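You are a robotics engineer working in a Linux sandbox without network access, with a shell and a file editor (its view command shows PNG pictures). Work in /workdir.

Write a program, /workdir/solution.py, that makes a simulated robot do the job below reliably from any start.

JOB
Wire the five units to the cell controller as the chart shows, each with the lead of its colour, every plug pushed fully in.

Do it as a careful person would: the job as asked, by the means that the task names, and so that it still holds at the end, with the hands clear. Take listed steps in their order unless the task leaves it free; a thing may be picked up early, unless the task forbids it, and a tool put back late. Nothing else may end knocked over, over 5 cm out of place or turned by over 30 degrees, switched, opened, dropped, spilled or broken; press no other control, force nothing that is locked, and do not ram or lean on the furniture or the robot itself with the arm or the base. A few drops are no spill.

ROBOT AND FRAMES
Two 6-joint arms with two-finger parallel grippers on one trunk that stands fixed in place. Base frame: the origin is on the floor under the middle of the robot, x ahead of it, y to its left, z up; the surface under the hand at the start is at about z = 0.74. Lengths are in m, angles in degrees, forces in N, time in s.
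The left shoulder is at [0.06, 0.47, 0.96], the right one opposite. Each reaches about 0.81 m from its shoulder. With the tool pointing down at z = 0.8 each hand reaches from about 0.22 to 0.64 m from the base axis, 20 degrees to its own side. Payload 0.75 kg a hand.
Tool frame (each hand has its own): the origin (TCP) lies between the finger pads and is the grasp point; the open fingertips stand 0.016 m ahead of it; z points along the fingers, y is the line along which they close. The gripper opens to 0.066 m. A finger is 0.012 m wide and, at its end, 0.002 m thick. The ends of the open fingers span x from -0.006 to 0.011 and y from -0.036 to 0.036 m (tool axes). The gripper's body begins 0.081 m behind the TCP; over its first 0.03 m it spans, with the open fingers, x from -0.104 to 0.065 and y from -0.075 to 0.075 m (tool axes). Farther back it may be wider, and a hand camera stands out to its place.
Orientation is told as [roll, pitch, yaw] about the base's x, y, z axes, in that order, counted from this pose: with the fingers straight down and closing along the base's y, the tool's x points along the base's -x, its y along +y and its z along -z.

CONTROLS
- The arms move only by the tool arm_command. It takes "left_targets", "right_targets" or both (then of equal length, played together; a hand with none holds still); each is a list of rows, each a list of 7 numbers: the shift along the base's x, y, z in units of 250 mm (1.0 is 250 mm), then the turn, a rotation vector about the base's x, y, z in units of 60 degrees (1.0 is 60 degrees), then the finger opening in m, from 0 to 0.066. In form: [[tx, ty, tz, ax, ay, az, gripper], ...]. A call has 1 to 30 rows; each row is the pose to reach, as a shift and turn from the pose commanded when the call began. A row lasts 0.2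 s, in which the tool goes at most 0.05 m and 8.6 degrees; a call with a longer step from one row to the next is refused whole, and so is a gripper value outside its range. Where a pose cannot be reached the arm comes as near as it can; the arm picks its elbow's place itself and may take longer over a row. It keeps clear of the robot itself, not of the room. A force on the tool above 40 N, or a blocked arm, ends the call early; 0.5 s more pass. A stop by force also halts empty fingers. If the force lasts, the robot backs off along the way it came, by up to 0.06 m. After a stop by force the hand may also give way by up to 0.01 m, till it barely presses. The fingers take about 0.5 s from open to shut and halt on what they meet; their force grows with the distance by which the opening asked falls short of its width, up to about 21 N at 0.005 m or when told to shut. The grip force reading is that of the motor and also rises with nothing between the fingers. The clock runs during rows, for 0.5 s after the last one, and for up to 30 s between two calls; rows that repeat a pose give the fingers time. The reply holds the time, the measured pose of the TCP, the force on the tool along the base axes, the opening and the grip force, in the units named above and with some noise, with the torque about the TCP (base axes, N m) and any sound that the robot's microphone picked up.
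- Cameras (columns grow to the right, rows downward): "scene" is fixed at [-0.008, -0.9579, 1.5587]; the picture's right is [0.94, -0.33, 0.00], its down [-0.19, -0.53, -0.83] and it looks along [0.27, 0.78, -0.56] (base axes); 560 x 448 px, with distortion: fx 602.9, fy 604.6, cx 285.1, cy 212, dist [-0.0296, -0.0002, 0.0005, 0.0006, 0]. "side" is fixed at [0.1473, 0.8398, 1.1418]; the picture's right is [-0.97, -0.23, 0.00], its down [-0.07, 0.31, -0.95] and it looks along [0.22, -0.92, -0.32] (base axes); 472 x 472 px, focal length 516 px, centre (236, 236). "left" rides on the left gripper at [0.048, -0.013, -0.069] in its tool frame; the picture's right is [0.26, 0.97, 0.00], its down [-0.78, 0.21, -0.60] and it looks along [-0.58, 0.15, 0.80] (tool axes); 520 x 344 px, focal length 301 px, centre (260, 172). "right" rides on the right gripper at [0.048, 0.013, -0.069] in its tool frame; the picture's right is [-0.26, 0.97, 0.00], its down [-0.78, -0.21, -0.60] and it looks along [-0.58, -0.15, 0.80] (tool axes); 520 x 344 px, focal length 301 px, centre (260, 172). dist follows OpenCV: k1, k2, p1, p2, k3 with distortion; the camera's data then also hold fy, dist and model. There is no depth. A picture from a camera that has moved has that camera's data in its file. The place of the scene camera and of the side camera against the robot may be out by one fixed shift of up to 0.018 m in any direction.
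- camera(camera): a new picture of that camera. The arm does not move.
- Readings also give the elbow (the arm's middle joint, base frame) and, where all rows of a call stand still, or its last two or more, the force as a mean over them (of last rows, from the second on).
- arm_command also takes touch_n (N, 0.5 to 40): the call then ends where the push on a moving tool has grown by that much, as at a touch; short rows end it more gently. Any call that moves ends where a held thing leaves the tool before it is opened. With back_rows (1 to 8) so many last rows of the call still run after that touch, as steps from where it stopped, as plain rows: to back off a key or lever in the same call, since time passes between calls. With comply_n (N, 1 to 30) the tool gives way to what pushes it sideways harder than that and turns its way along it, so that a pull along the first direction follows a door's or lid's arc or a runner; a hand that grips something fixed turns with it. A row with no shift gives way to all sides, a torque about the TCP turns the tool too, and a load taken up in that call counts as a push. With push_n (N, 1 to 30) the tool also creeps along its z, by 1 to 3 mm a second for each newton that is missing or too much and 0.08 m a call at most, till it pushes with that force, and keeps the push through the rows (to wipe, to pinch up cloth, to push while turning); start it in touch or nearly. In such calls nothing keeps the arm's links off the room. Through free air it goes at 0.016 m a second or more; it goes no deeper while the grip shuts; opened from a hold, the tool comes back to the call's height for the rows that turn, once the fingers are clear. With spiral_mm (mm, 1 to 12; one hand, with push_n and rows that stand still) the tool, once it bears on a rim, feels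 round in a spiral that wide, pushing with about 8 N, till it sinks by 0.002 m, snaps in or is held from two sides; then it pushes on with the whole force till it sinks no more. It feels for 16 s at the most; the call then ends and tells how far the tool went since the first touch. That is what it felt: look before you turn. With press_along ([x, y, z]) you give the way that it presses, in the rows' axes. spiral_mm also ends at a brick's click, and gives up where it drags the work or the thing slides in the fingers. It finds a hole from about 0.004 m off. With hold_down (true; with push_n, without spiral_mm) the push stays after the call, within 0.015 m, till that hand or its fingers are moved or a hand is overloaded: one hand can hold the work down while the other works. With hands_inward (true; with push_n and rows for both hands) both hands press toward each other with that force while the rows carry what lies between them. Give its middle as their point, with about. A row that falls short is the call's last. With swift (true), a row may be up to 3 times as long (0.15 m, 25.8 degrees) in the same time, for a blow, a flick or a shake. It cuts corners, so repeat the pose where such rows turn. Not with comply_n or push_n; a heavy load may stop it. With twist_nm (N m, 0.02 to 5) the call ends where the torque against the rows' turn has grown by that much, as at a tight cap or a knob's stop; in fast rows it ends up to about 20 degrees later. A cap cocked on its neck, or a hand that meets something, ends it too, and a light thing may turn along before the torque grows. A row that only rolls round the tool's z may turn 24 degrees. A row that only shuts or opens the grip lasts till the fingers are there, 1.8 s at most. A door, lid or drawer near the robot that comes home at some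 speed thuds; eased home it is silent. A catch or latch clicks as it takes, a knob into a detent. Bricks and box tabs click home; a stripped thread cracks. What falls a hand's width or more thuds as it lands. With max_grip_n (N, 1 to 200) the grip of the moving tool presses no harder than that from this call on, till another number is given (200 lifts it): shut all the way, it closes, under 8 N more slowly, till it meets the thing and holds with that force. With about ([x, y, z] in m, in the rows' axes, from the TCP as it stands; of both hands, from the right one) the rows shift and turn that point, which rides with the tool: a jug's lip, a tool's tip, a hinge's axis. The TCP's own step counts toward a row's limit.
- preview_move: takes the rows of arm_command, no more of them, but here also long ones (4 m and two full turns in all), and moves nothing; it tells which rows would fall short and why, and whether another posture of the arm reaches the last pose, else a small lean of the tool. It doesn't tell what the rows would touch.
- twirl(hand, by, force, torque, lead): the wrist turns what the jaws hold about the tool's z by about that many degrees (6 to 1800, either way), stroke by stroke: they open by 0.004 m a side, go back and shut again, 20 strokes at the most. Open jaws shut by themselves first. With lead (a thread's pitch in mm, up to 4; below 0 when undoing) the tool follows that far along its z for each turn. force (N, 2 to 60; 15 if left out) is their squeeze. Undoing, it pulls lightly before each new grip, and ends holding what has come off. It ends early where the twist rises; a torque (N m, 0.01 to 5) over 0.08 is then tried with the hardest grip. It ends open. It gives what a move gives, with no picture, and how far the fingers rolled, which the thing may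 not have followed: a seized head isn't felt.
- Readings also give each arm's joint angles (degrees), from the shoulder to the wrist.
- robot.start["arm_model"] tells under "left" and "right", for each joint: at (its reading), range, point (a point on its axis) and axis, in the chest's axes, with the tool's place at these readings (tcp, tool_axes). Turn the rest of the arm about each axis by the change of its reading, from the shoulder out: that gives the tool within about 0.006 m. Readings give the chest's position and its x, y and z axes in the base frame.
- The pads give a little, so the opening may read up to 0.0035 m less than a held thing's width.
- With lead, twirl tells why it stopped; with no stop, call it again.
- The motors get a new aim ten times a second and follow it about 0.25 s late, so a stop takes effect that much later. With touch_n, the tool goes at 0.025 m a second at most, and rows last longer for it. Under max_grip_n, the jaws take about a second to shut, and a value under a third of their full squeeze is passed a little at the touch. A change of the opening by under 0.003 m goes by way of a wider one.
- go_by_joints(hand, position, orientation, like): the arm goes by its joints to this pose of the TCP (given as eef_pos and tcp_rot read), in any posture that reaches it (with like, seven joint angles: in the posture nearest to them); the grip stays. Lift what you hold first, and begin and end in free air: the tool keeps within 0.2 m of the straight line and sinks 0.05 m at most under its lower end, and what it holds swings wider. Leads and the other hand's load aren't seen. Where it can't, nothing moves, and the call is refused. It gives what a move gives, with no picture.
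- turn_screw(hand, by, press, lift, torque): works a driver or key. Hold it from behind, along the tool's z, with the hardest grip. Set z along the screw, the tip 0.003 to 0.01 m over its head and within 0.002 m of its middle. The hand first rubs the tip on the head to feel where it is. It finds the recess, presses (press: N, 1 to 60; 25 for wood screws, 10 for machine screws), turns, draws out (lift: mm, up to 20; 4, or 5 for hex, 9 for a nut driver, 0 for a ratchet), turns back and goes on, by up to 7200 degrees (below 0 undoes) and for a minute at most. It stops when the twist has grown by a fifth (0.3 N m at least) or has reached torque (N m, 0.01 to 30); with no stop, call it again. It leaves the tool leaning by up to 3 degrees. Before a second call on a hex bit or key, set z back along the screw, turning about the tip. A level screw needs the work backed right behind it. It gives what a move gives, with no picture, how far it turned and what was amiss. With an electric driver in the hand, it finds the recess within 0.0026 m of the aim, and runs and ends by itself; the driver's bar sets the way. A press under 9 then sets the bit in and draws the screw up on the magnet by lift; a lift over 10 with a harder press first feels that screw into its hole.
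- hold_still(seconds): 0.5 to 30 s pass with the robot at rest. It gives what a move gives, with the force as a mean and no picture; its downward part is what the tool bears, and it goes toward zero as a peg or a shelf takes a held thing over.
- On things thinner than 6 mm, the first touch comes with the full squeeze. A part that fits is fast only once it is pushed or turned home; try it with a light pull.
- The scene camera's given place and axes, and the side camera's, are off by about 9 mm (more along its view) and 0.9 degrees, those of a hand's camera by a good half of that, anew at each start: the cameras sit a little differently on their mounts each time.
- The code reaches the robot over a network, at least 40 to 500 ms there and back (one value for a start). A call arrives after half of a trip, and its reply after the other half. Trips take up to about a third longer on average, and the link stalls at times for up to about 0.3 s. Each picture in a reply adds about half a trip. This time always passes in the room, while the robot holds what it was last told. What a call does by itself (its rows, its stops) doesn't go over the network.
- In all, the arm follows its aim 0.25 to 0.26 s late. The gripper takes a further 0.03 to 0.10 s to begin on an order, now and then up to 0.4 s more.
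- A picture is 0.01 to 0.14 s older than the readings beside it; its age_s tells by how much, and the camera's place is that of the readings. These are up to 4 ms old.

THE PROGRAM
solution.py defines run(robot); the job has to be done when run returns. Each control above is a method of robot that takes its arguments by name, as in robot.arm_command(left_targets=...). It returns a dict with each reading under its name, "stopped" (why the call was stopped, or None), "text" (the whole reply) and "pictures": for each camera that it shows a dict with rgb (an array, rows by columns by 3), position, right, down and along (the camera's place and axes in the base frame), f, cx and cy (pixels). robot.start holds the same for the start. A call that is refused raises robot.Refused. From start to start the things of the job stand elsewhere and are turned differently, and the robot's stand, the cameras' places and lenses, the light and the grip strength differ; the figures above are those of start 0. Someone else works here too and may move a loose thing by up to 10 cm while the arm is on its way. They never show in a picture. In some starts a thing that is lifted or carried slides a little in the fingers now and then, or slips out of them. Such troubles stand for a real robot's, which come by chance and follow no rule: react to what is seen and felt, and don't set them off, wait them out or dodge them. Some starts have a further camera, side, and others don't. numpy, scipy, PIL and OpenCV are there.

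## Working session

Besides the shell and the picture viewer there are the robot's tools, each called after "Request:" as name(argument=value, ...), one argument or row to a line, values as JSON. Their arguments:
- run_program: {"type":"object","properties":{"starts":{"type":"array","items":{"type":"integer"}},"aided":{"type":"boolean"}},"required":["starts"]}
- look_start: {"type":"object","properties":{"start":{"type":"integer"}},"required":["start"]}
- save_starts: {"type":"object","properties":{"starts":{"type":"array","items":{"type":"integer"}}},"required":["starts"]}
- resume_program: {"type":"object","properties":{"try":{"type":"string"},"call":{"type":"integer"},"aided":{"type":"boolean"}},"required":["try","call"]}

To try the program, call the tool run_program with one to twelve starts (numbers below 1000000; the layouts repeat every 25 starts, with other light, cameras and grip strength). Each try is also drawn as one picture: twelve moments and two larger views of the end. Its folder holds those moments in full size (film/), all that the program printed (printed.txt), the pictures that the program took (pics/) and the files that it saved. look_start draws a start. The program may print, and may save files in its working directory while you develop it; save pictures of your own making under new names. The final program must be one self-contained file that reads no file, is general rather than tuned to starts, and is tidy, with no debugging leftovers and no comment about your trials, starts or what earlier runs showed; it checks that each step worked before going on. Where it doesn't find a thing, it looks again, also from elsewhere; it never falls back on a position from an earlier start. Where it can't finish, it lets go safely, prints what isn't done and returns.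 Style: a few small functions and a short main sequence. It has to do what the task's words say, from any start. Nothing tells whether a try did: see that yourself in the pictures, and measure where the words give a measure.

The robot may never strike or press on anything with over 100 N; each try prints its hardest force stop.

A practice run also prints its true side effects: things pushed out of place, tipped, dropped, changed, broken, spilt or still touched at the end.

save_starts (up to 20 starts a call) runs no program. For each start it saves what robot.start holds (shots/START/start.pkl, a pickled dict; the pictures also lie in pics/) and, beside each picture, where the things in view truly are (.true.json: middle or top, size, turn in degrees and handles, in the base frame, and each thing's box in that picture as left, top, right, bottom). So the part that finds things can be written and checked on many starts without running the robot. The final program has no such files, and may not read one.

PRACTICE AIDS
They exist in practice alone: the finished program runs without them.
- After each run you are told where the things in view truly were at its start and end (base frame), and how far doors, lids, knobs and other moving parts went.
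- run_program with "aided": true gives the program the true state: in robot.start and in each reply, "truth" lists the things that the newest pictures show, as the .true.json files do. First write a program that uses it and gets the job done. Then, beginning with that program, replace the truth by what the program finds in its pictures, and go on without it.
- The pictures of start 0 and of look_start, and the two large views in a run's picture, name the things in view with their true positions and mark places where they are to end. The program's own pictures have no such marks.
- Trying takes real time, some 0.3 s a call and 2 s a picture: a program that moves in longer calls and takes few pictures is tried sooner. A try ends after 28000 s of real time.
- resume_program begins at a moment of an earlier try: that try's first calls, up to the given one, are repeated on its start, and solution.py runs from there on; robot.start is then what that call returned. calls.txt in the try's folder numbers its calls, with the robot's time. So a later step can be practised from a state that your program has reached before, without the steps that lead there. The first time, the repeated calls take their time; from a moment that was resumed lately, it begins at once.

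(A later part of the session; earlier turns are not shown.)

View /workdir/view/a.png

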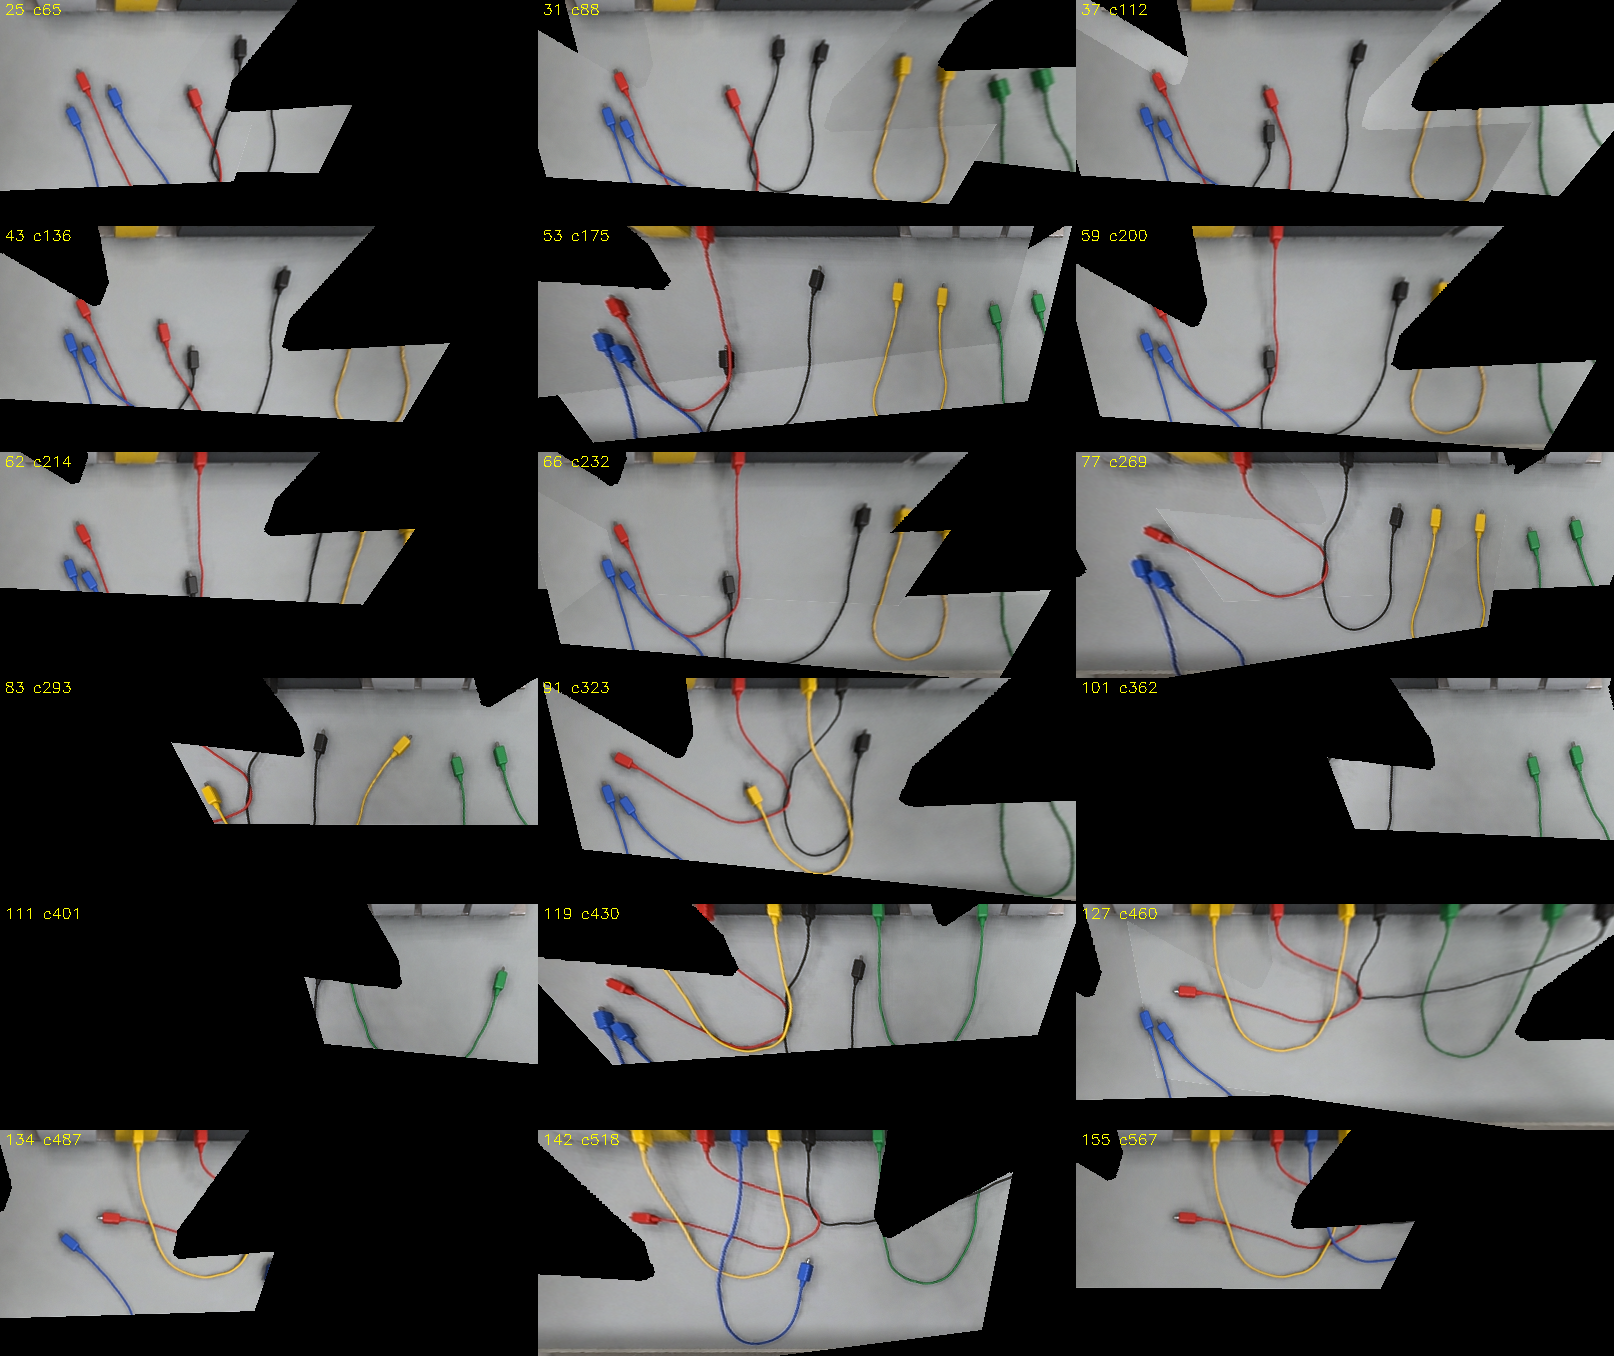

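```bash
cd /workdir && wc -l src/*.py && cat src/g_job.py
```

```text
  124 src/a_geom.py
  289 src/b_view.py
  202 src/c_plug.py
   59 src/d_chart.py
  186 src/e_arm.py
  167 src/f_plan.py
  634 src/g_job.py
 1661 total


# ---------------------------------------------------------------- looking

# Places of the left hand's camera in the base frame; the right hand's are opposite.
HIGH_EYE, FRONT_EYE, CHART_EYE = (0.28, 0.25, 1.13), (0.28, 0.17, 1.0), (0.26, 0.12, 1.12)
SWEEP = [(-0.09, y) for y in (0.2, -0.2, 0.05, -0.33, 0.33, -0.05)]
SWEEP += [(x, y) for x in (-0.22, -0.03) for y in (0.08, -0.08, 0.3, -0.3)]
SOCKET_VIEWS = (0.27, 0.075, -0.075, -0.275)
# The opening of fingers that hold a plug: at least, and at most by its faces or by its edges.
LEAST_WIDTH, FLAT_WIDTH, EDGE_WIDTH = 0.012, 0.0158, 0.0208


class Loose:
    """A plug that was seen lying on the table; only a close look gives it the full score of 1."""

    def __init__(self, colour, plug, score, fresh=True):
        self.colour, self.plug, self.score, self.fresh = colour, plug, score, fresh


class Cell:
    """The two arms, what the chart asks for, and where the plugs and leads are."""

    def __init__(self, robot):
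        self.sounds = []
        self.arms = [Arm(robot, name, self.sounds) for name in ("left", "right")]
        self.wiring, self.order, self.ways = {}, None, {}
        self.loose, self.leads, self.drawn_out = [], [], set()
        # Moves that come first: a socket, the socket over whose plug its own is carried, and to which side.
        self.untwists = []
        # How well a sighting has to score, and the places where a close look found no plug.
        self.least_score, self.mistaken = 0.45, []
        # For each plugged socket: its plug's pose, how that was brought in, and how deep it is.
        self.filled, self.used, self.depths = {}, {}, {}
        # A socket is listed each time its plug was put aside, a step with it failed, or it was pushed again.
        self.moved, self.failed, self.pushed = [], [], []

    def empty(self, colour=None):
        """The sockets that still want a plug, from left to right."""
        sockets = [name for name in self.wiring if name not in self.filled and colour in (None, self.wiring[name])]
        return sorted(sockets, key=lambda name: -SOCKETS[name])

    def not_home(self):
        """How many plugs sit loosely in their sockets: each snaps as it goes home and pops as it comes out."""
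        return len(self.filled) - self.sounds.count("snap") + self.sounds.count("pop")

    def doubtful(self):
        """The sockets whose plugs should get another push, the likeliest to stand out first."""
        depths = {name: self.depths[name] + 0.002 * self.pushed.count(name) for name in self.filled}
        enough = PIN_LENGTH + 0.001 if self.not_home() > 0 else HOME_DEPTH
        return sorted((name for name in depths if depths[name] < enough), key=depths.get)

    def ends(self):
        """The loose plug for each empty socket; a lead's left plug goes to its left socket."""
        items = sorted(self.loose, key=lambda item: -item.plug[1, 3])
        return {socket: item for colour in COLOURS
                for socket, item in zip(self.empty(colour), [item for item in items if item.colour == colour])}

    def nearer_arm(self, y):
        return self.arms[0 if y + self.arms[0].state[1] > 0 else 1]

    def look(self, arm):
        """A picture from an arm's camera, which also updates that arm's calibration."""
        view = arm.view()
        for plug in self.filled.values():
            hide_plug(view, plug)
        arm.locate(view, [name for name in SOCKETS if name not in self.filled])
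        return view

    def ways_into(self, socket):
        """Each arm and grasp that can plug this socket, as (cost, arm, pitch, roll)."""
        if socket not in self.ways:
            ways = [(*best_roll(arm, socket, pitch), arm, pitch) for arm in self.arms for pitch in PITCHES]
            self.ways[socket] = [(cost, arm, pitch, roll) for cost, roll, arm, pitch in ways if cost < np.inf]
        return self.ways[socket]

    def best_way(self, plug, socket):
        """The easiest way to bring a lying plug straight into a socket."""
        ways = [(cost + pick_cost(arm, plug, pitch, self.filled), arm, pitch, roll)
                for cost, arm, pitch, roll in self.ways_into(socket)]
        return min(ways, key=lambda way: way[0])


def travel(arm, goal, last=(0, 0, 0)):
    """Go to a pose by way of the free room in front of the equipment, ending with the given step."""
    ends = [arm.tool(), shifted(goal, -np.array(last))]
    start, end = (shifted(end, (min(-0.075 - end[0, 3], 0), 0, max(0.085 - end[2, 3], 0))) for end in ends)
    if not arm.move(start, *arm.way_round(start, end), end, ends[1], goal, pace=0.04):
        raise Trouble("the arm was stopped on its way")


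def look_from(arm, eye, target, above):
    arm.opening = WIDE
    travel(arm, aimed(arm, eye, np.array(target), above))


def raise_arm(arm):
    """Bring an arm high up on its own side, unless it is there."""
    if norm(arm.in_base(arm.tool() @ arm.mount) * (1, arm.side, 1) - HIGH_EYE) > 0.04:
        look_from(arm, HIGH_EYE, (-0.09, 0.2 * arm.side, 0), 14 * DEG)


def make_room(cell, arm):
    raise_arm(cell.arms[arm is cell.arms[0]])


def sockets_agree(view, count, reach):
    """Whether so many sockets, of both the units and the controller, show just where they are expected."""
    seen = {name for name in SOCKETS if find_socket(view, name, reach) is not None}
    return bool(len(seen) >= count and seen & set(UNITS) and seen & set(PORTS))


def first_fit(arm, y):
    """Calibrate an arm afresh from a view of the sockets near y; True if it worked."""
    arm.state, arm.cover = FIRST_GUESS.copy(), np.diag(FIRST_DOUBT ** 2)
    look_from(arm, FRONT_EYE, (0, y, SOCKET_HEIGHT), 17 * DEG)
    view = arm.view()
    x, y, yaw = guess_bench(view)
    for dx, dy in block([0, 0.025, -0.025], [0, 0.025, -0.025, 0.05, -0.05], [0])[:, :2]:
        arm.state = FIRST_GUESS + np.r_[x + dx, y + dy, 0, yaw, np.zeros(12)]
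        arm.cover, arm.looked_from = np.diag(FIRST_DOUBT ** 2), arm.tool()
        arm.locate(view, SOCKETS)
        if sockets_agree(view, 5, 0.001):
            return True
    return False


def find_equipment(arm):
    """Calibrate an arm from near by, and go on in short steps up to its high place."""
    for y in (0.1, 0.02, 0.16, -0.05, 0.06, 0.22):
        if first_fit(arm, y * arm.side):
            agreed = 0
            for share in (1 / 4, 1 / 3, 1 / 2, 1):
                high = aimed(arm, HIGH_EYE, np.array([-0.03, 0.2 * arm.side, 0]), 14 * DEG)
                arm.move(shifted(arm.tool(), share * gap(high, arm.tool())))
                view = arm.view()
                arm.locate(view, SOCKETS)
                agreed += sockets_agree(view, 3, 0.002)
            if agreed >= 2:
                return
    raise Trouble("the equipment was not found")


def read_chart(cell):
    """Look at the chart, with either hand and turning to its middle, till all its lines are plain."""
    target = (0.2, -cell.arms[0].state[1], 0.13)
    for arm in cell.arms[::-1] * 3:
        make_room(cell, arm)
        look_from(arm, CHART_EYE, target, 17 * DEG)
        view = arm.view()
        sheet = find_chart(view)
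        wiring = chart_wiring(view, sheet)
        if wiring:
            return wiring
        target = apply(sheet, (0, 0, 0.145))
    raise Trouble("the chart could not be read")


def note_plugs(cell, view):
    """Keep the loose plugs and the leads that a picture shows."""
    def trust(item):
        shows = sample(view.clear, view.pixels(apply(item.plug, PLUG_PARTS[0]))).min() > 0.99
        return item.score + (0.15 if item.fresh else -0.4 * shows)

    for colour in COLOURS:
        cell.leads.append((colour, lead_points(view, colour)))
        known = [item for item in cell.loose if item.colour == colour]
        cell.loose = [item for item in cell.loose if item.colour != colour]
        for plug, score in lying_plugs(view, colour, cell.least_score) if cell.empty(colour) else []:
            score -= 0.12 * sum(norm(gap(other, plug)[:3]) < 0.015 for other in cell.mistaken)
            same = [item for item in known if norm(gap(item.plug, plug)[:3]) < 0.02]
            if score > cell.least_score and not any(item.fresh and item.score > score for item in same):
                known = [item for item in known if item not in same] + [Loose(colour, plug, score)]
        cell.loose += sorted(known, key=trust, reverse=True)[:len(cell.empty(colour))]


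def look_over(cell, x, y):
    arm = cell.nearer_arm(y)
    make_room(cell, arm)
    look_from(arm, HIGH_EYE, (x, y, 0), 14 * DEG)
    view = cell.look(arm)
    note_plugs(cell, view)
    return view


def find_links(cell):
    """Leads that lie linked would pull each other out: plan to carry their neighbouring plugs over each other."""
    for x, y in SWEEP:
        if len(cell.loose) < len(cell.empty()):
            look_over(cell, x, y)
    plugs = {name: item.plug for name, item in cell.ends().items()}
    for left, right in pairwise(sorted(plugs, key=lambda name: -plugs[name][1, 3])):
        one, other = cell.wiring[left], cell.wiring[right]
        ys = plugs[left][1, 3], plugs[right][1, 3]
        if (left, right) == (cell.empty(one)[1], cell.empty(other)[0]) and ys[0] - ys[1] < 0.16:
            twist = twist_of(look_over(cell, -0.28, np.mean(ys)), (one, plugs[left]), (other, plugs[right]))
            if twist >= 2:
                cell.untwists += [(right, left, 1), (left, right, 1)]
            if twist <= -2:
                cell.untwists[:0] = [(left, right, -1), (right, left, -1)]


def plan_move(cell, plugs):
    """As next_move, but linked leads are freed first."""
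    while cell.untwists:
        socket, other, side = cell.untwists[0]
        if socket in plugs and other in plugs and not cell.moved:
            return socket, plugs[other][1, 3] + side * 0.035
        cell.untwists, cell.moved = cell.untwists[1:] if cell.moved else [], []
    cell.order = cell.order or lead_order(cell.wiring, plugs)
    return next_move(cell.wiring, cell.order, plugs, cell.moved)


def next_job(cell):
    """Look over the table till the plug that is to be moved next has just been seen."""
    sweep, cell.leads = list(SWEEP), []
    for item in cell.loose:
        item.fresh = item.score == 1
    for _ in range(2 * len(SWEEP)):
        if len(cell.loose) < len(cell.empty()) and sweep:
            look_over(cell, *sweep.pop(0))
            continue
        ends = cell.ends()
        if not ends:
            break
        least = min(cell.failed.count(name) // 6 for name in ends)
        plugs = {name: item.plug for name, item in ends.items() if cell.failed.count(name) // 6 == least}
        socket, stop = plan_move(cell, plugs)
        if ends[socket].fresh:
            return ends[socket], socket, stop
        cell.loose.remove(ends[socket])
        look_over(cell, *plugs[socket][:2, 3])
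    cell.least_score = max(cell.least_score - 0.05, 0.3)
    raise Trouble("no loose plug was found")


def see_lying(cell, view, colour, guess, reach):
    """Measure a lying plug anew, from close by."""
    plug, fit = track_lying(view, colour, guess, reach)
    if fit < 0.52:
        cell.mistaken.append(guess)
        raise Trouble(f"the {colour} plug is not where it was")
    return plug


def see_held(cell, arm, colour):
    """Measure how the plug sits in the fingers, leaving out a roll between them; gives the picture."""
    def track(roll):
        guess = arm.tool() @ arm.held @ pose(turn=(roll, 0, 0))
        plug, fit = track_plug(view, colour, guess, HELD_DOUBT, (0.005, 0, 0.005, 0, 15 * DEG, 0))
        return plug @ pose(turn=(-roll, 0, 0)), fit

    if not LEAST_WIDTH < arm.width < EDGE_WIDTH:
        raise Trouble(f"the {colour} plug is not held")
    view = cell.look(arm)
    view.clear[:] = 1
    rolls = [0] if arm.width < FLAT_WIDTH else np.radians([12, -12, 23, -23, 34, -34, 45])
    plug, fit = max(map(track, rolls), key=lambda item: item[1])
    if fit < 0.45:
        raise Trouble(f"the {colour} plug sits badly in the fingers")
    arm.held = inv(arm.tool()) @ plug
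    return view


def see_seated(cell, view, socket):
    """Note how deep a socket's plug is in, or that the socket is empty."""
    if find_socket(view, socket, 0.004) is not None:
        del cell.filled[socket]
        return
    guess = seat(socket, cell.used[socket][2])
    plug, fit = track_plug(view, cell.wiring[socket], guess, SEATED_DOUBT, (0.008, 0, 0, 30 * DEG, 0, 0))
    cell.depths[socket] = np.clip(tip_in(socket, plug)[0], 0.002, PIN_LENGTH) if fit > 0.5 else 0.008


def check_sockets(cell):
    """Look at every plugged socket, to find those whose plug has come out or stands out."""
    for y in SOCKET_VIEWS:
        sockets = [name for name in cell.filled if y == min(SOCKET_VIEWS, key=lambda at: abs(at - SOCKETS[name]))]
        if sockets:
            arm = cell.nearer_arm(y)
            make_room(cell, arm)
            look_from(arm, FRONT_EYE, (0, y, SOCKET_HEIGHT), 17 * DEG)
            view = arm.show_plugs(cell.look(arm))
            for name in sockets:
                see_seated(cell, view, name)


# ---------------------------------------------------------------- handling

# For one attempt after the other: where the shut fingers come down over a plug, where they
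# then grip it, and their opening on the way there. A snug one passes inside a lead beside the plug.
GRASPS = [((0, 0, 0.017), (0, 0, 0), OPEN), ((0, 0.004, 0.016), (0, 0, 0.003), SNUG),
          ((0, 0, 0.024), (0, 0, 0.0035), OPEN), ((0, -0.004, 0.015), (-0.006, 0, 0.003), SNUG),
          ((0, 0, 0.014), (0.002, 0, 0.0035), OPEN)]
AIM_SHIFTS = [(0, 0), (0, 0.0012), (0, -0.0012), (0.0012, 0), (-0.0012, 0), (0, 0.0024)]
PUSHES = [(0.008, 6), (0.010, 9), (0.0115, 12), (0.0125, 15), (0.0135, 17)]
HOME_DEPTH, LOOSE_DEPTH, TAUT_SPAN, GENTLE_GRIP, MOST_STEPS = 0.0087, 0.0075, 0.40, 5, 60


def move_plug(arm, *plugs, **how):
    """Carry the held plug through these poses."""
    return arm.move(*[plug @ inv(arm.held) for plug in plugs], **how)


def close_on(arm, plug, hand, widest=FLAT_WIDTH):
    """Come down on a plug and shut the fingers: gently, and hard only if they hold nothing else. True if so."""
    for height in (0.006, 0.0, 0.0):
        if height or norm(gap(hand, arm.tool())[:3]) > 0.0018:
            arm.move(shifted(hand, (0, 0, height)), pace=0.006)
    held = inv(arm.tool()) @ plug
    arm.held = pose(held[:3, 3] * (1, 0, 1), (0, np.arctan2(-held[2, 0], held[0, 0]), 0))
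    arm.grip(0.0, GENTLE_GRIP)
    if arm.width < widest + 0.001:
        arm.grip(0.0)
    return LEAST_WIDTH < arm.width < widest


def let_go(arm, opening=NARROW):
    arm.move(arm.tool(), push=0)
    arm.grip(opening)
    arm.held = None
    arm.move(arm.tool() @ CLEAR_OF_PLUG, pace=0.012)


def approach(cell, arm, item, pitch):
    """Bring the open hand over a lying plug, and measure the plug from there."""
    make_room(cell, arm)
    cell.loose.remove(item)
    arm.opening = OPEN
    travel(arm, item.plug @ grasp(pitch) @ pose((0.012, 0, -0.055)), (0, 0, -0.015))
    view = cell.look(arm)
    plug = upright(see_lying(cell, view, item.colour, item.plug, 0.012))
    if dip_of(plug) > dip_of(item.plug) + 14 * DEG:
        cell.loose.append(Loose(item.colour, plug, 1))
        raise Trouble(f"the {item.colour} plug hangs nose down")
    if not right_way_round(view, item.colour, plug):
        cell.loose.append(Loose(item.colour, levelled(end_for_end(plug)), 1))
        raise Trouble(f"the {item.colour} plug lies the other way round")
    return plug


def caught_lead(cell, arm, colour, strict):
    """Whether another lead has come up with the held plug: on top of it, or staying beside it as the hand moves."""
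    def leads_seen(*zones):
        view = arm.show_plugs(see_held(cell, arm, colour))
        return [leads_at(view, colour, arm.tool() @ arm.held, zone) for zone in zones]

    top, beside = leads_seen(ON_TOP, BESIDE)
    for step in ((0, 0.025, 0.02), (0, -0.05, 0.005)):
        if top.mean() > 0.1 or beside.mean() < 0.05 or not strict:
            return top.mean() > 0.1
        arm.move(shifted(arm.tool(), step))
        beside = np.minimum(beside, *leads_seen(BESIDE))
    return beside.mean() > 0.05


def pick(cell, arm, item, pitch, attempt):
    """Take a lying plug up, and no other lead with it.

    The fingers come down shut and open just over the plug, which parts the leads
    above it, and the plug is drawn back from under those on its pin before it is lifted.
    """
    over, shift, opening = GRASPS[attempt % len(GRASPS)]
    plug = approach(cell, arm, item, pitch)
    arm.grip(0.001)
    arm.move(plug @ pose(over) @ pose((0, 0, plug[2, 3] - PLUG_HALF)) @ grasp(pitch), pace=0.01)
    arm.grip(OPEN)
    seen = see_lying(cell, cell.look(arm), item.colour, plug, 0.006)
    plug, on_edge = upright(seen), abs(seen[2, 1]) > 0.15
    hand = plug @ pose(shift) @ grasp(pitch)
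    if opening == SNUG and not on_edge:
        arm.move(shifted(hand, (0, 0, 0.012)), pace=0.006)
        arm.grip(opening)
    if not close_on(arm, plug, hand, EDGE_WIDTH if on_edge else FLAT_WIDTH):
        let_go(arm, OPEN)
        raise Trouble(f"the {item.colour} plug could not be gripped")
    move_plug(arm, plug @ pose((-0.016, 0, 0.002)), plug @ pose((-0.016, 0, 0.035)), pace=0.012)
    if caught_lead(cell, arm, item.colour, attempt < 5):
        lay_down(cell, arm, item.colour, levelled(plug) @ pose((0, 0.012 * (-1) ** attempt, 0)))
        raise Trouble(f"another lead was caught with the {item.colour} plug")


def draw_out(cell, arm, colour, y):
    """Before a loose lead is first carried over others toward y, lift it till nearly taut.

    That draws it from under any lead that lies on it, which it would otherwise wrap and drag along.
    """
    start = (arm.tool() @ arm.held)[1, 3]
    mates = [item.plug for item in cell.loose if item.colour == colour]
    others = [item.plug[1, 3] for item in cell.loose if item.colour != colour] + [SOCKETS[name] for name in cell.filled]
    due = cell.order and min((cell.wiring[name] for name in cell.empty()), key=cell.order.index) == colour
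    if due and mates and colour not in cell.drawn_out and any(min(start, y) < at < max(start, y) for at in others):
        cell.drawn_out.add(colour)
        for at in start + arm.side * np.arange(0, 0.3, 0.03):
            height = np.sqrt(max(TAUT_SPAN ** 2 - norm(mates[0][:2, 3] - (STOP_X, at)) ** 2, 0.01))
            top = flat_pose(STOP_X, at, height, 0) @ inv(arm.held)
            if arm.strain(top) < TOO_HARD:
                travel(arm, top)
                return


def pull_back(cell, item):
    """Draw a plug that can't be gripped back over the table by its lead, which also turns its pin ahead."""
    view = look_over(cell, *item.plug[:2, 3])
    others = np.vstack([lead_points(view, colour) for colour in COLOURS if colour != item.colour])
    ways = [(np.inf, None, None)]
    spots, scores = follow_lead(view, item.colour, item.plug, 26)
    for index, spot in enumerate(spots[5:], 5):
        crowd = (max(0.02 - norm(others[:, :2] - spot[:2, 3], axis=1).min(initial=1), 0) / 0.005) ** 2
        doubt = 15 * (scores[index] < 0.5) + index / 5
        ways += [(pick_cost(arm, spot, 0, cell.filled) + crowd + doubt, arm, spot) for arm in cell.arms]
    cost, arm, spot = min(ways, key=lambda way: way[0])
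    if cost > 3 * TOO_HARD:
        raise Trouble(f"the {item.colour} lead is out of reach")
    back = np.clip(arm.in_base(spot)[0] - BODY_FRONT - 0.06, 0, 0.14)
    goal = flat_pose(spot[0, 3] - back, spot[1, 3] - 0.05 * spot[1, 0], PLUG_HALF, 0)
    make_room(cell, arm)
    arm.opening = PINCH
    travel(arm, shifted(spot @ grasp(0), (0, 0, 0.012)), (0, 0, -0.03))
    arm.move(shifted(spot @ grasp(0), (0, 0, -0.0018)), pace=0.004)
    arm.move(arm.tool(), push=0)
    arm.grip(0.0, 2 * GENTLE_GRIP)
    start, end = (shifted(at @ grasp(0), (0, 0, 0.012)) for at in (spot, goal))
    arm.move(start, *arm.way_round(start, end), end, goal @ grasp(0), pace=0.012)
    let_go(arm, PINCH)


def lay_down(cell, arm, colour, spot):
    """Lower the held plug onto the table and let go."""
    for height in (0.008, 0.0005):
        move_plug(arm, shifted(spot, (0, 0, height)), pace=0.008)
    let_go(arm)
    cell.loose.append(Loose(colour, spot, 0.5, fresh=False))


def set_down(cell, arm, colour, spot):
    """Carry the held plug to a spot on the table and lay it down."""
    travel(arm, shifted(spot, (0, 0, 0.03)) @ inv(arm.held), (0, 0, -0.015))
    see_held(cell, arm, colour)
    lay_down(cell, arm, colour, spot)


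def spots_near(y):
    grid = block(np.arange(-0.21, -0.08, 0.02), y + np.arange(-0.14, 0.145, 0.014), np.radians([-25, 0, 25]))
    return [flat_pose(x, to, PLUG_HALF, yaw) for x, to, yaw in grid]


def spots_beside(view, item, side):
    """Places along a lying plug and its lead, on one side of them."""
    line = [item.plug @ pose((x, 0, 0)) for x in (0.04, 0.02, 0)] + follow_lead(view, item.colour, item.plug, 10)[0]
    return [levelled(at) @ pose((0, side * offset, 0)) for at in line for offset in (0.022, 0.028, 0.035, 0.045)]


def free_spot(cell, arm, item, pitch, socket, y, spots=None):
    """A free place near y that this arm reaches and from which the plug can be brought into the socket."""
    plugs = [other.plug for other in cell.loose if other is not item]
    taken = np.vstack([points for colour, points in cell.leads if colour != item.colour]
                      + [apply(plug, PLUG_AND_TAIL) for plug in plugs])
    fences = [plug[1, 3] for plug in plugs] + [SOCKETS[name] for name in cell.empty(item.colour) if name != socket]
    leads = KDTree(taken[:, :2])
    taker = min(cell.ways_into(socket), key=lambda way: way[0])[1]

    def rough_cost(spot):
        x, to = spot[:2, 3]
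        room = (abs(apply(inv(spot), taken)[:, :2]) - (0.028, 0.018)).max(1).min(initial=1)
        crosses = leads.query(np.linspace(item.plug[:2, 3], (x, to), 30))[0].min() < 0.004
        return ((max(0.012 - room, 0) / 0.008) ** 2 + 3 * crosses + arm.stretch(spot) + taker.stretch(spot)
                + sum(lane_cost(spot, name) for name in cell.wiring if name != socket)
                + 3 * sum(min(y, to) < fence < max(y, to) for fence in fences)
                + ((to - y) / 0.05) ** 2 + ((x - item.plug[0, 3]) / 0.15) ** 2 + (yaw_of(spot) / (40 * DEG)) ** 2)

    spots = [spot for spot in spots or spots_near(y) if arm.in_base(spot)[0] > BODY_FRONT + 0.09 and spot[0, 3] < -0.06]
    return min(sorted(spots, key=rough_cost)[:16], key=lambda spot: rough_cost(spot)
               + pick_cost(arm, spot, pitch, cell.filled) + min(cell.best_way(spot, socket)[0], 2 * TOO_HARD))


def put_aside(cell, item, socket, y):
    """Move a plug to a free place near y."""
    goal = flat_pose(STOP_X, y, PLUG_HALF, 0)
    ways = [(pick_cost(arm, item.plug, pitch, cell.filled) + arm.stretch(goal), arm, pitch)
            for arm in cell.arms for pitch in (*PITCHES, *STEEP_PITCHES)]
    cost, arm, pitch = min(ways, key=lambda way: way[0])
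    if cost == np.inf:
        pull_back(cell, item)
        raise Trouble(f"the {item.colour} plug was out of reach")
    make_room(cell, arm)
    look_from(arm, HIGH_EYE, goal[:3, 3], 14 * DEG)
    view = cell.look(arm)
    cell.leads += [(colour, lead_points(view, colour)) for colour in COLOURS]
    spots = cell.untwists and spots_beside(view, cell.ends()[cell.untwists[0][1]], cell.untwists[0][2])
    spot = free_spot(cell, arm, item, pitch, socket, y, spots)
    pick(cell, arm, item, pitch, cell.failed.count(socket))
    draw_out(cell, arm, item.colour, y)
    set_down(cell, arm, item.colour, spot)
    cell.moved.append(socket)


def enter(cell, arm, socket, roll, aim):
    """Line the held plug up by sight and feel for the hole; True if the pin went in."""
    def step(depth, above=0.0, push=None):
        plug = shifted(seat(socket, roll, depth), (0, aim[0], aim[1] + above))
        move_plug(arm, plug, pace=0.006 if push is None else 0.002, push=push)
        return tip_in(socket, arm.tool() @ arm.held)

    colour = cell.wiring[socket]
    step(-0.018, 0.003)
    see_held(cell, arm, colour)
    step(-0.011, 0.0015)
    step(-0.006, 0.0005)
    see_held(cell, arm, colour)
    if norm(step(-0.002)[1:] - aim) < 0.0012:
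        step(0.005, push=3)
        see_held(cell, arm, colour)
        if tip_in(socket, arm.tool() @ arm.held)[0] > 0.0026:
            return True
    step(-0.012)
    step(-0.028, 0.005)
    return False


def push_home(cell, arm, socket, roll):
    """Push harder step by step till the plug has snapped in and the push is firm, and let go."""
    before = cell.not_home()
    for index, (goal, push) in enumerate(PUSHES):
        snapped = cell.not_home() < max(before, 1) and index > 0
        if snapped and norm(arm.force) > 27:
            break
        if not move_plug(arm, seat(socket, roll, goal), pace=0.002, push=push) or snapped:
            break
    let_go(arm)
    cell.depths[socket] = PIN_LENGTH if cell.not_home() < max(before, 1) else 0.004


def plug_in(cell, arm, socket, pitch, roll):
    """Bring the held plug before its socket, into it and home; False if it is still in the hand."""
    travel(arm, shifted(seat(socket, roll, -0.04), (0, 0, 0.008)) @ inv(arm.held), (0.015, 0, -0.008))
    see_held(cell, arm, cell.wiring[socket])
    if clearance(seat(socket, roll) @ inv(arm.held), EQUIPMENT) < 0:
        return False
    if not any(enter(cell, arm, socket, roll, aim) for aim in AIM_SHIFTS):
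        return False
    cell.filled[socket], cell.used[socket], cell.depths[socket] = seat(socket, roll), (arm, pitch, roll), 0.0
    push_home(cell, arm, socket, roll)
    return True


def push_again(cell, socket):
    """Grip a plug that may stand out of its socket, and push it home."""
    cell.pushed.append(socket)
    arm, pitch, roll = cell.used[socket]
    make_room(cell, arm)
    arm.opening = NARROW
    travel(arm, seat(socket, roll) @ grasp(pitch) @ CLEAR_OF_PLUG, (0.008, 0, -0.012))
    see_seated(cell, arm.show_plugs(cell.look(arm)), socket)
    if socket in cell.filled:
        plug = seat(socket, roll, cell.depths[socket])
        if not close_on(arm, plug, plug @ grasp(pitch), EDGE_WIDTH):
            let_go(arm)
            raise Trouble(f"the plug in {socket} could not be gripped")
        push_home(cell, arm, socket, roll)


def wire_one(cell):
    """Take one loose plug into its socket, or a step toward that."""
    item, socket, stop = next_job(cell)
    cost, arm, pitch, roll = cell.best_way(item.plug, socket)
    try:
        if cell.failed.count(socket) % 6 == 3:
            pull_back(cell, item)
            raise Trouble(f"the {item.colour} plug had to be moved by its lead")
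        if stop is not None or cost > TOO_HARD:
            put_aside(cell, item, socket, (item.plug[1, 3] + SOCKETS[socket]) / 2 if stop is None else stop)
            return
        pick(cell, arm, item, pitch, cell.failed.count(socket))
        draw_out(cell, arm, item.colour, SOCKETS[socket])
        if not plug_in(cell, arm, socket, pitch, roll):
            set_down(cell, arm, item.colour, free_spot(cell, arm, item, pitch, socket, SOCKETS[socket]))
            raise Trouble(f"the {item.colour} plug did not go into {socket}")
    except Trouble:
        cell.failed.append(socket)
        raise


def recover(cell):
    """Lay down what a hand still holds, and open it."""
    for arm in cell.arms:
        if arm.held is not None and arm.width > 0.008:
            plug = shifted(arm.tool() @ arm.held, (-0.02, 0, 0))
            spot = flat_pose(min(plug[0, 3], -0.1), plug[1, 3], PLUG_HALF, yaw_of(plug))
            move_plug(arm, plug, shifted(spot, (0, 0, 0.035)), shifted(spot, (0, 0, 0.002)), pace=0.008)
        if arm.held is not None:
            let_go(arm, OPEN)


def wire_all(cell):
    """Plug one socket after the other; look at them all after any pop, and when nothing is left to do."""
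    pops_checked, all_checked = 0, False
    for _ in range(MOST_STEPS):
        try:
            if cell.sounds.count("pop") > pops_checked or not (cell.doubtful() or cell.empty() or all_checked):
                pops_checked = cell.sounds.count("pop")
                check_sockets(cell)
                all_checked = True
            elif cell.doubtful():
                all_checked = False
                push_again(cell, cell.doubtful()[0])
            elif cell.empty():
                all_checked = False
                wire_one(cell)
            else:
                break
        except FAULTS as trouble:
            print("Trying again:", trouble)
            recover(cell)
    unwired = cell.empty() + [name for name in cell.filled if cell.depths[name] < LOOSE_DEPTH]
    if unwired:
        raise Trouble(f"no plug is fully in at {', '.join(unwired)}")


def run(robot):
    cell = Cell(robot)
    try:
        for arm in cell.arms:
            make_room(cell, arm)
            find_equipment(arm)
        cell.wiring = read_chart(cell)
        with suppress(*FAULTS):
            find_links(cell)
        wire_all(cell)
    except FAULTS as trouble:
        print("Not done:", trouble)
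    for arm in cell.arms:
        with suppress(*FAULTS):
            raise_arm(arm)
```

```bash
cd /workdir && cat src/f_plan.py && cat src/a_geom.py
```

```text
# ---------------------------------------------------------------- planning

SNUG, PINCH, NARROW, OPEN, WIDE = 0.0175, 0.02, 0.026, 0.032, 0.066
PITCHES = np.array([17, 24, 30, 36]) * DEG
ROLLS = np.array([0, 10, -10, 20, -20, 30, -30]) * DEG
STEEP_PITCHES = np.array([-22, -10, 0, 10]) * DEG
EASY_PITCH, TOO_HARD = 24 * DEG, 8
# Down at the table, a hand's camera has to stay so far ahead in the base frame to clear the robot's body.
BODY_FRONT = 0.23
EQUIPMENT = [((0, -0.39, 0), (0.3, 0.37, BOX_TOP)), ((0.012, -0.39, 0), (0.3, 0.37, 0.1))]
CLEAR_OF_PLUG = pose((0.008, 0, -0.035))


def grasp(pitch):
    """The tool's pose in a lying plug's frame, leaning back from the pin by pitch."""
    tool = pose(turn=(0, -pitch, 0)) @ FINGERS_DOWN
    tips = apply(tool, FINGER[[1, 3]])
    return shifted(tool, np.array([0.003 - tips[:, 0].mean(), 0, 0.0018 - PLUG_HALF - tips[:, 2].min()]))


def seat(socket, roll=0.0, depth=PIN_LENGTH):
    """The pose of a plug whose pin is so deep in a socket."""
    return pose(socket_place(socket) + (depth - PIN_TIP, 0, 0), (roll, 0, 0))


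def tip_in(socket, plug):
    """Where a plug's tip is from the mouth of a socket: its depth, and its miss to the left and up."""
    return apply(plug, (PIN_TIP, 0, 0)) - socket_place(socket)


def room_of(socket):
    """The box that a plug in this socket takes up."""
    return socket_place(socket) - (0.045, 0.008, 0.008), socket_place(socket) + 0.008


def hand_points():
    """Points on the open fingers and on the underside of the gripper's body."""
    points = [block(np.linspace(-0.104, 0.065, 5), np.linspace(-0.075, 0.075, 5), [-0.081])]
    for back in np.linspace(0, 0.096, 13):
        xs, ys = (-0.0013 - 0.37 * back, 0.0084 + 0.21 * back), OPEN / 2 + np.array([0, 0.002 + 0.42 * back])
        points.append(block(xs, np.r_[ys, ys.mean(), -ys, -ys.mean()], [0.016 - back]))
    return np.vstack(points)


def clearance(tool, boxes):
    """The least distance of the open hand from these boxes."""
    points = apply(tool, hand_points())
    return min(np.maximum(low - points, points - high).max(1).min() for low, high in boxes)


def pick_cost(arm, plug, pitch, filled):
    tool = plug @ grasp(pitch)
    room = clearance(tool, EQUIPMENT + [room_of(socket) for socket in filled])
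    if room < 0.003:
        return np.inf
    behind = BODY_FRONT - arm.in_base(tool @ CLEAR_OF_PLUG @ arm.mount)[0]
    tight = (max(0.007 - room, 0) / 0.003) ** 2 + (max(behind + 0.01, 0) / 0.008) ** 2
    return arm.strain(tool) + tight + ((pitch - EASY_PITCH) / (15 * DEG)) ** 2


def best_roll(arm, socket, pitch):
    """The easiest roll about the pin for plugging in, as (cost, roll)."""
    return min((arm.strain(seat(socket, roll) @ grasp(pitch)) + (roll / (25 * DEG)) ** 2, roll) for roll in ROLLS)


def aimed(arm, eye, target, above):
    """The tool's pose with its camera at eye (base frame), seeing the target so far above the picture's middle."""
    eye = apply(inv(flat_pose(*arm.state[:4])), np.multiply(eye, (1, arm.side, 1)))
    along = (target - eye) / norm(target - eye)
    down = np.cross(along, (0, 1, 0)) / np.hypot(along[0], along[2])
    turn = Rotation.from_matrix(np.c_[np.cross(down, along), down, along]).as_rotvec()
    return pose(eye, turn) @ pose(turn=(-above, 0, 0)) @ inv(arm.mount)


# ---------------------------------------------------------------- order of work
#
# A carried plug takes its lead over all the leads that it passes. Two leads
# that have each passed over the other are hooked, and pull each other out.

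LONGEST_SPAN, STOP_X = 0.33, -0.17


def lane_cost(plug, socket):
    """How badly a lying plug would be covered by a plug in this socket and by its lead."""
    x, y = plug[0, 3], plug[1, 3] - SOCKETS[socket]
    under_lead = min(max((0.035 - abs(y)) / 0.023, 0), 1) * min(max((x + 0.18) / 0.08, 0), 1)
    under_plug = x - 0.015 * plug[0, 0] > -0.066 and abs(y - 0.015 * plug[1, 0]) < 0.046
    return 2 * under_lead + 6 * under_plug


def places_of(wiring, plugs):
    """The y of the plug for each socket, given those that still lie on the table."""
    return {name: plugs[name][1, 3] if name in plugs else SOCKETS[name] for name in wiring}


def passed(places, socket, y):
    """The sockets whose plugs are passed when this socket's plug is carried sideways to y."""
    low, high = sorted((places[socket], y))
    return [name for name, place in places.items() if low < place < high]


def next_move(wiring, order, plugs, moved):
    """The socket whose plug is moved next, and the y near which it is laid down; None to plug it in.

    plugs holds the lying plug for each empty socket, and moved lists those that were put aside so far.
    """
    places = places_of(wiring, plugs)
    way = {name: abs(places[name] - SOCKETS[name]) for name in wiring}
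    mate = {name: other for name in wiring for other in wiring if other != name and wiring[other] == wiring[name]}
    colour = min((wiring[name] for name in plugs), key=order.index)
    own = [name for name in plugs if wiring[name] == colour]

    def stop(name):
        """Just past the socket of the lead's other plug, and past any plug there that has to come the other way."""
        side = np.sign(SOCKETS[name] - SOCKETS[mate[name]])
        past = [side * places[other] + 0.03 for other in plugs if name in own and other not in own
                and side * (places[other] - SOCKETS[other]) > 0 and abs(places[other] - SOCKETS[mate[name]]) < 0.11]
        return side * max([side * SOCKETS[mate[name]] + 0.06] + past)

    def trails(name):
        return mate[name] in plugs and mate[name] in passed(places, name, SOCKETS[name])

    def drags(name):
        return mate[name] in plugs and abs(SOCKETS[name] - places[mate[name]]) > LONGEST_SPAN

    def free(name):
        crossed = passed(places, name, SOCKETS[name])
        crossed += passed(places, mate[name], stop(mate[name])) if trails(name) else []
        return way[name] < 0.2 and not drags(name) and all(way[other] < 0.1 for other in set(crossed) - {mate[name]})

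    def step(socket, waiting):
        for name, needed in ((mate[socket], trails(socket)), (socket, drags(socket))):
            if needed and moved.count(name) < 3:
                return name, stop(name)
        for name in plugs:
            if name != socket and lane_cost(plugs[name], socket) > 1 + 2 * moved.count(name):
                ready = name not in waiting and (name in own or free(name))
                return step(name, waiting + [socket]) if ready else (name, places[name])
        return socket, None

    def rank(name):
        return trails(name), drags(name), way[name]

    # Plugs that this lead would cover go in first, if their own way is short and free.
    ys = [y for name in own for y in (places[name], SOCKETS[name])]
    early = [name for name in plugs if name not in own and min(ys) - 0.03 < places[name] < max(ys) + 0.03]
    return step(min([*filter(free, early)] or own, key=rank), [])


def lead_order(wiring, plugs):
    """The order of the leads that hooks them least and needs few stops."""
    def tangle(order):
        lying, moved, over, cost = dict(plugs), [], set(), 0
        while lying:
            socket, stop = next_move(wiring, order, lying, moved)
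            places, colour, y = places_of(wiring, lying), wiring[socket], SOCKETS[socket] if stop is None else stop
            over |= {(colour, wiring[name]) for name in passed(places, socket, y)}
            cost += abs(y - places[socket]) * sum((other, colour) in over for upper, other in over if upper == colour)
            del lying[socket]
            if stop is not None:
                lying[socket] = flat_pose(STOP_X, stop, PLUG_HALF, 0)
                moved.append(socket)
        return cost + 0.1 * len(moved)

    return min(permutations(COLOURS), key=tangle)
"""Wire five units to the cell controller as the chart shows.

All places are in the bench frame: its origin lies on the table under the middle
of the controller's front face, x points into that face, y to the left and z up.
Each arm learns where it stands in that frame from its own hand camera.
"""
from contextlib import suppress
from copy import copy
from functools import lru_cache
from itertools import pairwise, permutations, product

import cv2
import numpy as np
from numpy.linalg import inv, norm
from scipy.ndimage import gaussian_filter1d
from scipy.spatial import KDTree
from scipy.spatial.transform import Rotation

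MM = 0.001
DEG = np.pi / 180

# The equipment: middle and half width of each box, and the sockets from left to right.
UNITS = {"SUPPLY": 0.320, "STOP": 0.215, "DOOR": -0.200, "LAMP": -0.275, "HORN": -0.350}
PORTS = {"24 V": 0.125, "IN 1": 0.075, "IN 2": 0.025,
         "OUT 1": -0.025, "OUT 2": -0.075, "OUT 3": -0.125}
SOCKETS = {**UNITS, **PORTS}
ON_DARK = {*PORTS, "STOP"}
BOXES = [(0.320, 0.0446), (0.215, 0.0323), (0.0, 0.1493),
         (-0.200, 0.0323), (-0.275, 0.0323), (-0.350, 0.0323)]
BOX_FOOT, BOX_TOP, BOX_FRONT, BOX_BACK = 0.0054, 0.0731, 0.0012, 0.0698
SOCKET_HEIGHT, HOLE_RADIUS, RING_RADIUS = 0.0417, 0.0033, 0.0074

# A plug, in its own frame: x points along the pin.
PLUG_HALF, PLUG_ROUNDING = 0.0075, 0.0033
PIN_TIP, PLUG_FRONT, PLUG_REAR, BOOT_END = 0.024, 0.014, -0.0151, -0.024
PIN_LENGTH = PIN_TIP - PLUG_FRONT
# The sheen on its rim makes a black plug look this much smaller.
BLACK_SIZE = np.diag([0.985, 0.97, 0.97, 1])

# A finger's outline from the hand camera, in the tool frame and from its pad outward.
FINGER = np.array([[17.9, 21.2, -30], [8.4, 1.85, 16], [7.5, 0, 16],
                   [-1.3, -0.1, 15.8], [-21.9, 5.6, -40]]) * MM

COLOURS = {"red": (1, -0.8, -0.2), "yellow": (0.3, 0.7, -1), "green": (-0.9, 1, -0.1),
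           "blue": (-0.2, -0.8, 1), "black": (-1 / 3, -1 / 3, -1 / 3)}
HUES = {"red": 0, "yellow": 45, "green": 140, "blue": 220}


class Trouble(Exception):
    """A step did not work."""


# A fit to a picture that shows nothing of its model ends in one of the other errors.
FAULTS = (Trouble, ValueError, IndexError, cv2.error)


# ---------------------------------------------------------------- geometry

def pose(place=(0, 0, 0), turn=(0, 0, 0)):
    """The 4 x 4 pose with this place and this rotation vector."""
    matrix = np.eye(4)
    matrix[:3, :3] = cv2.Rodrigues(np.array(turn, float))[0]
    matrix[:3, 3] = place
    return matrix


def flat_pose(x, y, z, yaw):
    return pose((x, y, z), (0, 0, yaw))


def yaw_of(frame):
    return np.arctan2(frame[1, 0], frame[0, 0])


def apply(frame, points):
    return np.asarray(points) @ frame[:3, :3].T + frame[:3, 3]


def gap(goal, start):
    """Shift and rotation vector that lead from one pose to another."""
    turn = Rotation.from_matrix(goal[:3, :3] @ start[:3, :3].T).as_rotvec()
    return np.r_[goal[:3, 3] - start[:3, 3], turn]


def shifted(frame, step):
    """The pose moved by a shift and turned about its own origin, along the outer axes."""
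    moved = pose(frame[:3, 3] + step[:3], step[3:] if len(step) > 3 else (0, 0, 0))
    moved[:3, :3] = moved[:3, :3] @ frame[:3, :3]
    return moved


def circle(x, radius, count=16):
    angles = np.linspace(0, 2 * np.pi, count, endpoint=False)
    return np.c_[np.full(count, x), radius * np.cos(angles), radius * np.sin(angles)]


def line_marks(start, end, count):
    """Points along a line, each with the line's direction."""
    start, end = np.array(start), np.array(end)
    points = start + np.linspace(0.1, 0.9, count)[:, None] * (end - start)
    return np.c_[points, np.tile((end - start) / norm(end - start), (count, 1))]


def block(xs, ys, zs):
    return np.stack(np.meshgrid(xs, ys, zs, indexing="ij"), -1).reshape(-1, 3)


def plug_parts():
    """Points on the rounded body and on the boot of a plug."""
    ball = np.vstack([circle(np.sin(a), np.cos(a), 12) for a in np.linspace(-1.5, 1.5, 9) + 0.02])
    core = np.where(ball > 0, (PLUG_FRONT, PLUG_HALF, PLUG_HALF), (PLUG_REAR, -PLUG_HALF, -PLUG_HALF))
    body = core + PLUG_ROUNDING * (ball - np.where(ball > 0, 1, -1))
    return body, np.vstack([circle(PLUG_REAR, 0.0044), circle(BOOT_END, 0.0029)])


PLUG_PARTS = plug_parts()
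PLUG_AND_TAIL = np.vstack([PLUG_PARTS[0], block(np.arange(-0.06, -0.02, 0.004), [0], [0])])
ON_TOP = block(np.linspace(-0.012, 0.011, 12), np.linspace(-0.005, 0.005, 6), [PLUG_HALF])
BESIDE = block(np.linspace(-0.015, -0.003, 7), [-0.0095, 0.0095], np.linspace(-0.006, 0.002, 5))
FAR_DOUBT = (0.004, 0.004, 0.0005, DEG, DEG, 8 * DEG)
LYING_DOUBT = (0.002, 0.002, 0.0005, DEG, DEG, 3 * DEG)
TILTED_DOUBT = (0.002, 0.002, 0.0012, 8 * DEG, 5 * DEG, 4 * DEG)
HELD_DOUBT = (0.0015, 0.0007, 0.0015, 1.5 * DEG, 3 * DEG, 1.5 * DEG)
SEATED_DOUBT = (0.005, 0.0005, 0.0005, 10 * DEG, 2 * DEG, 2 * DEG)
```

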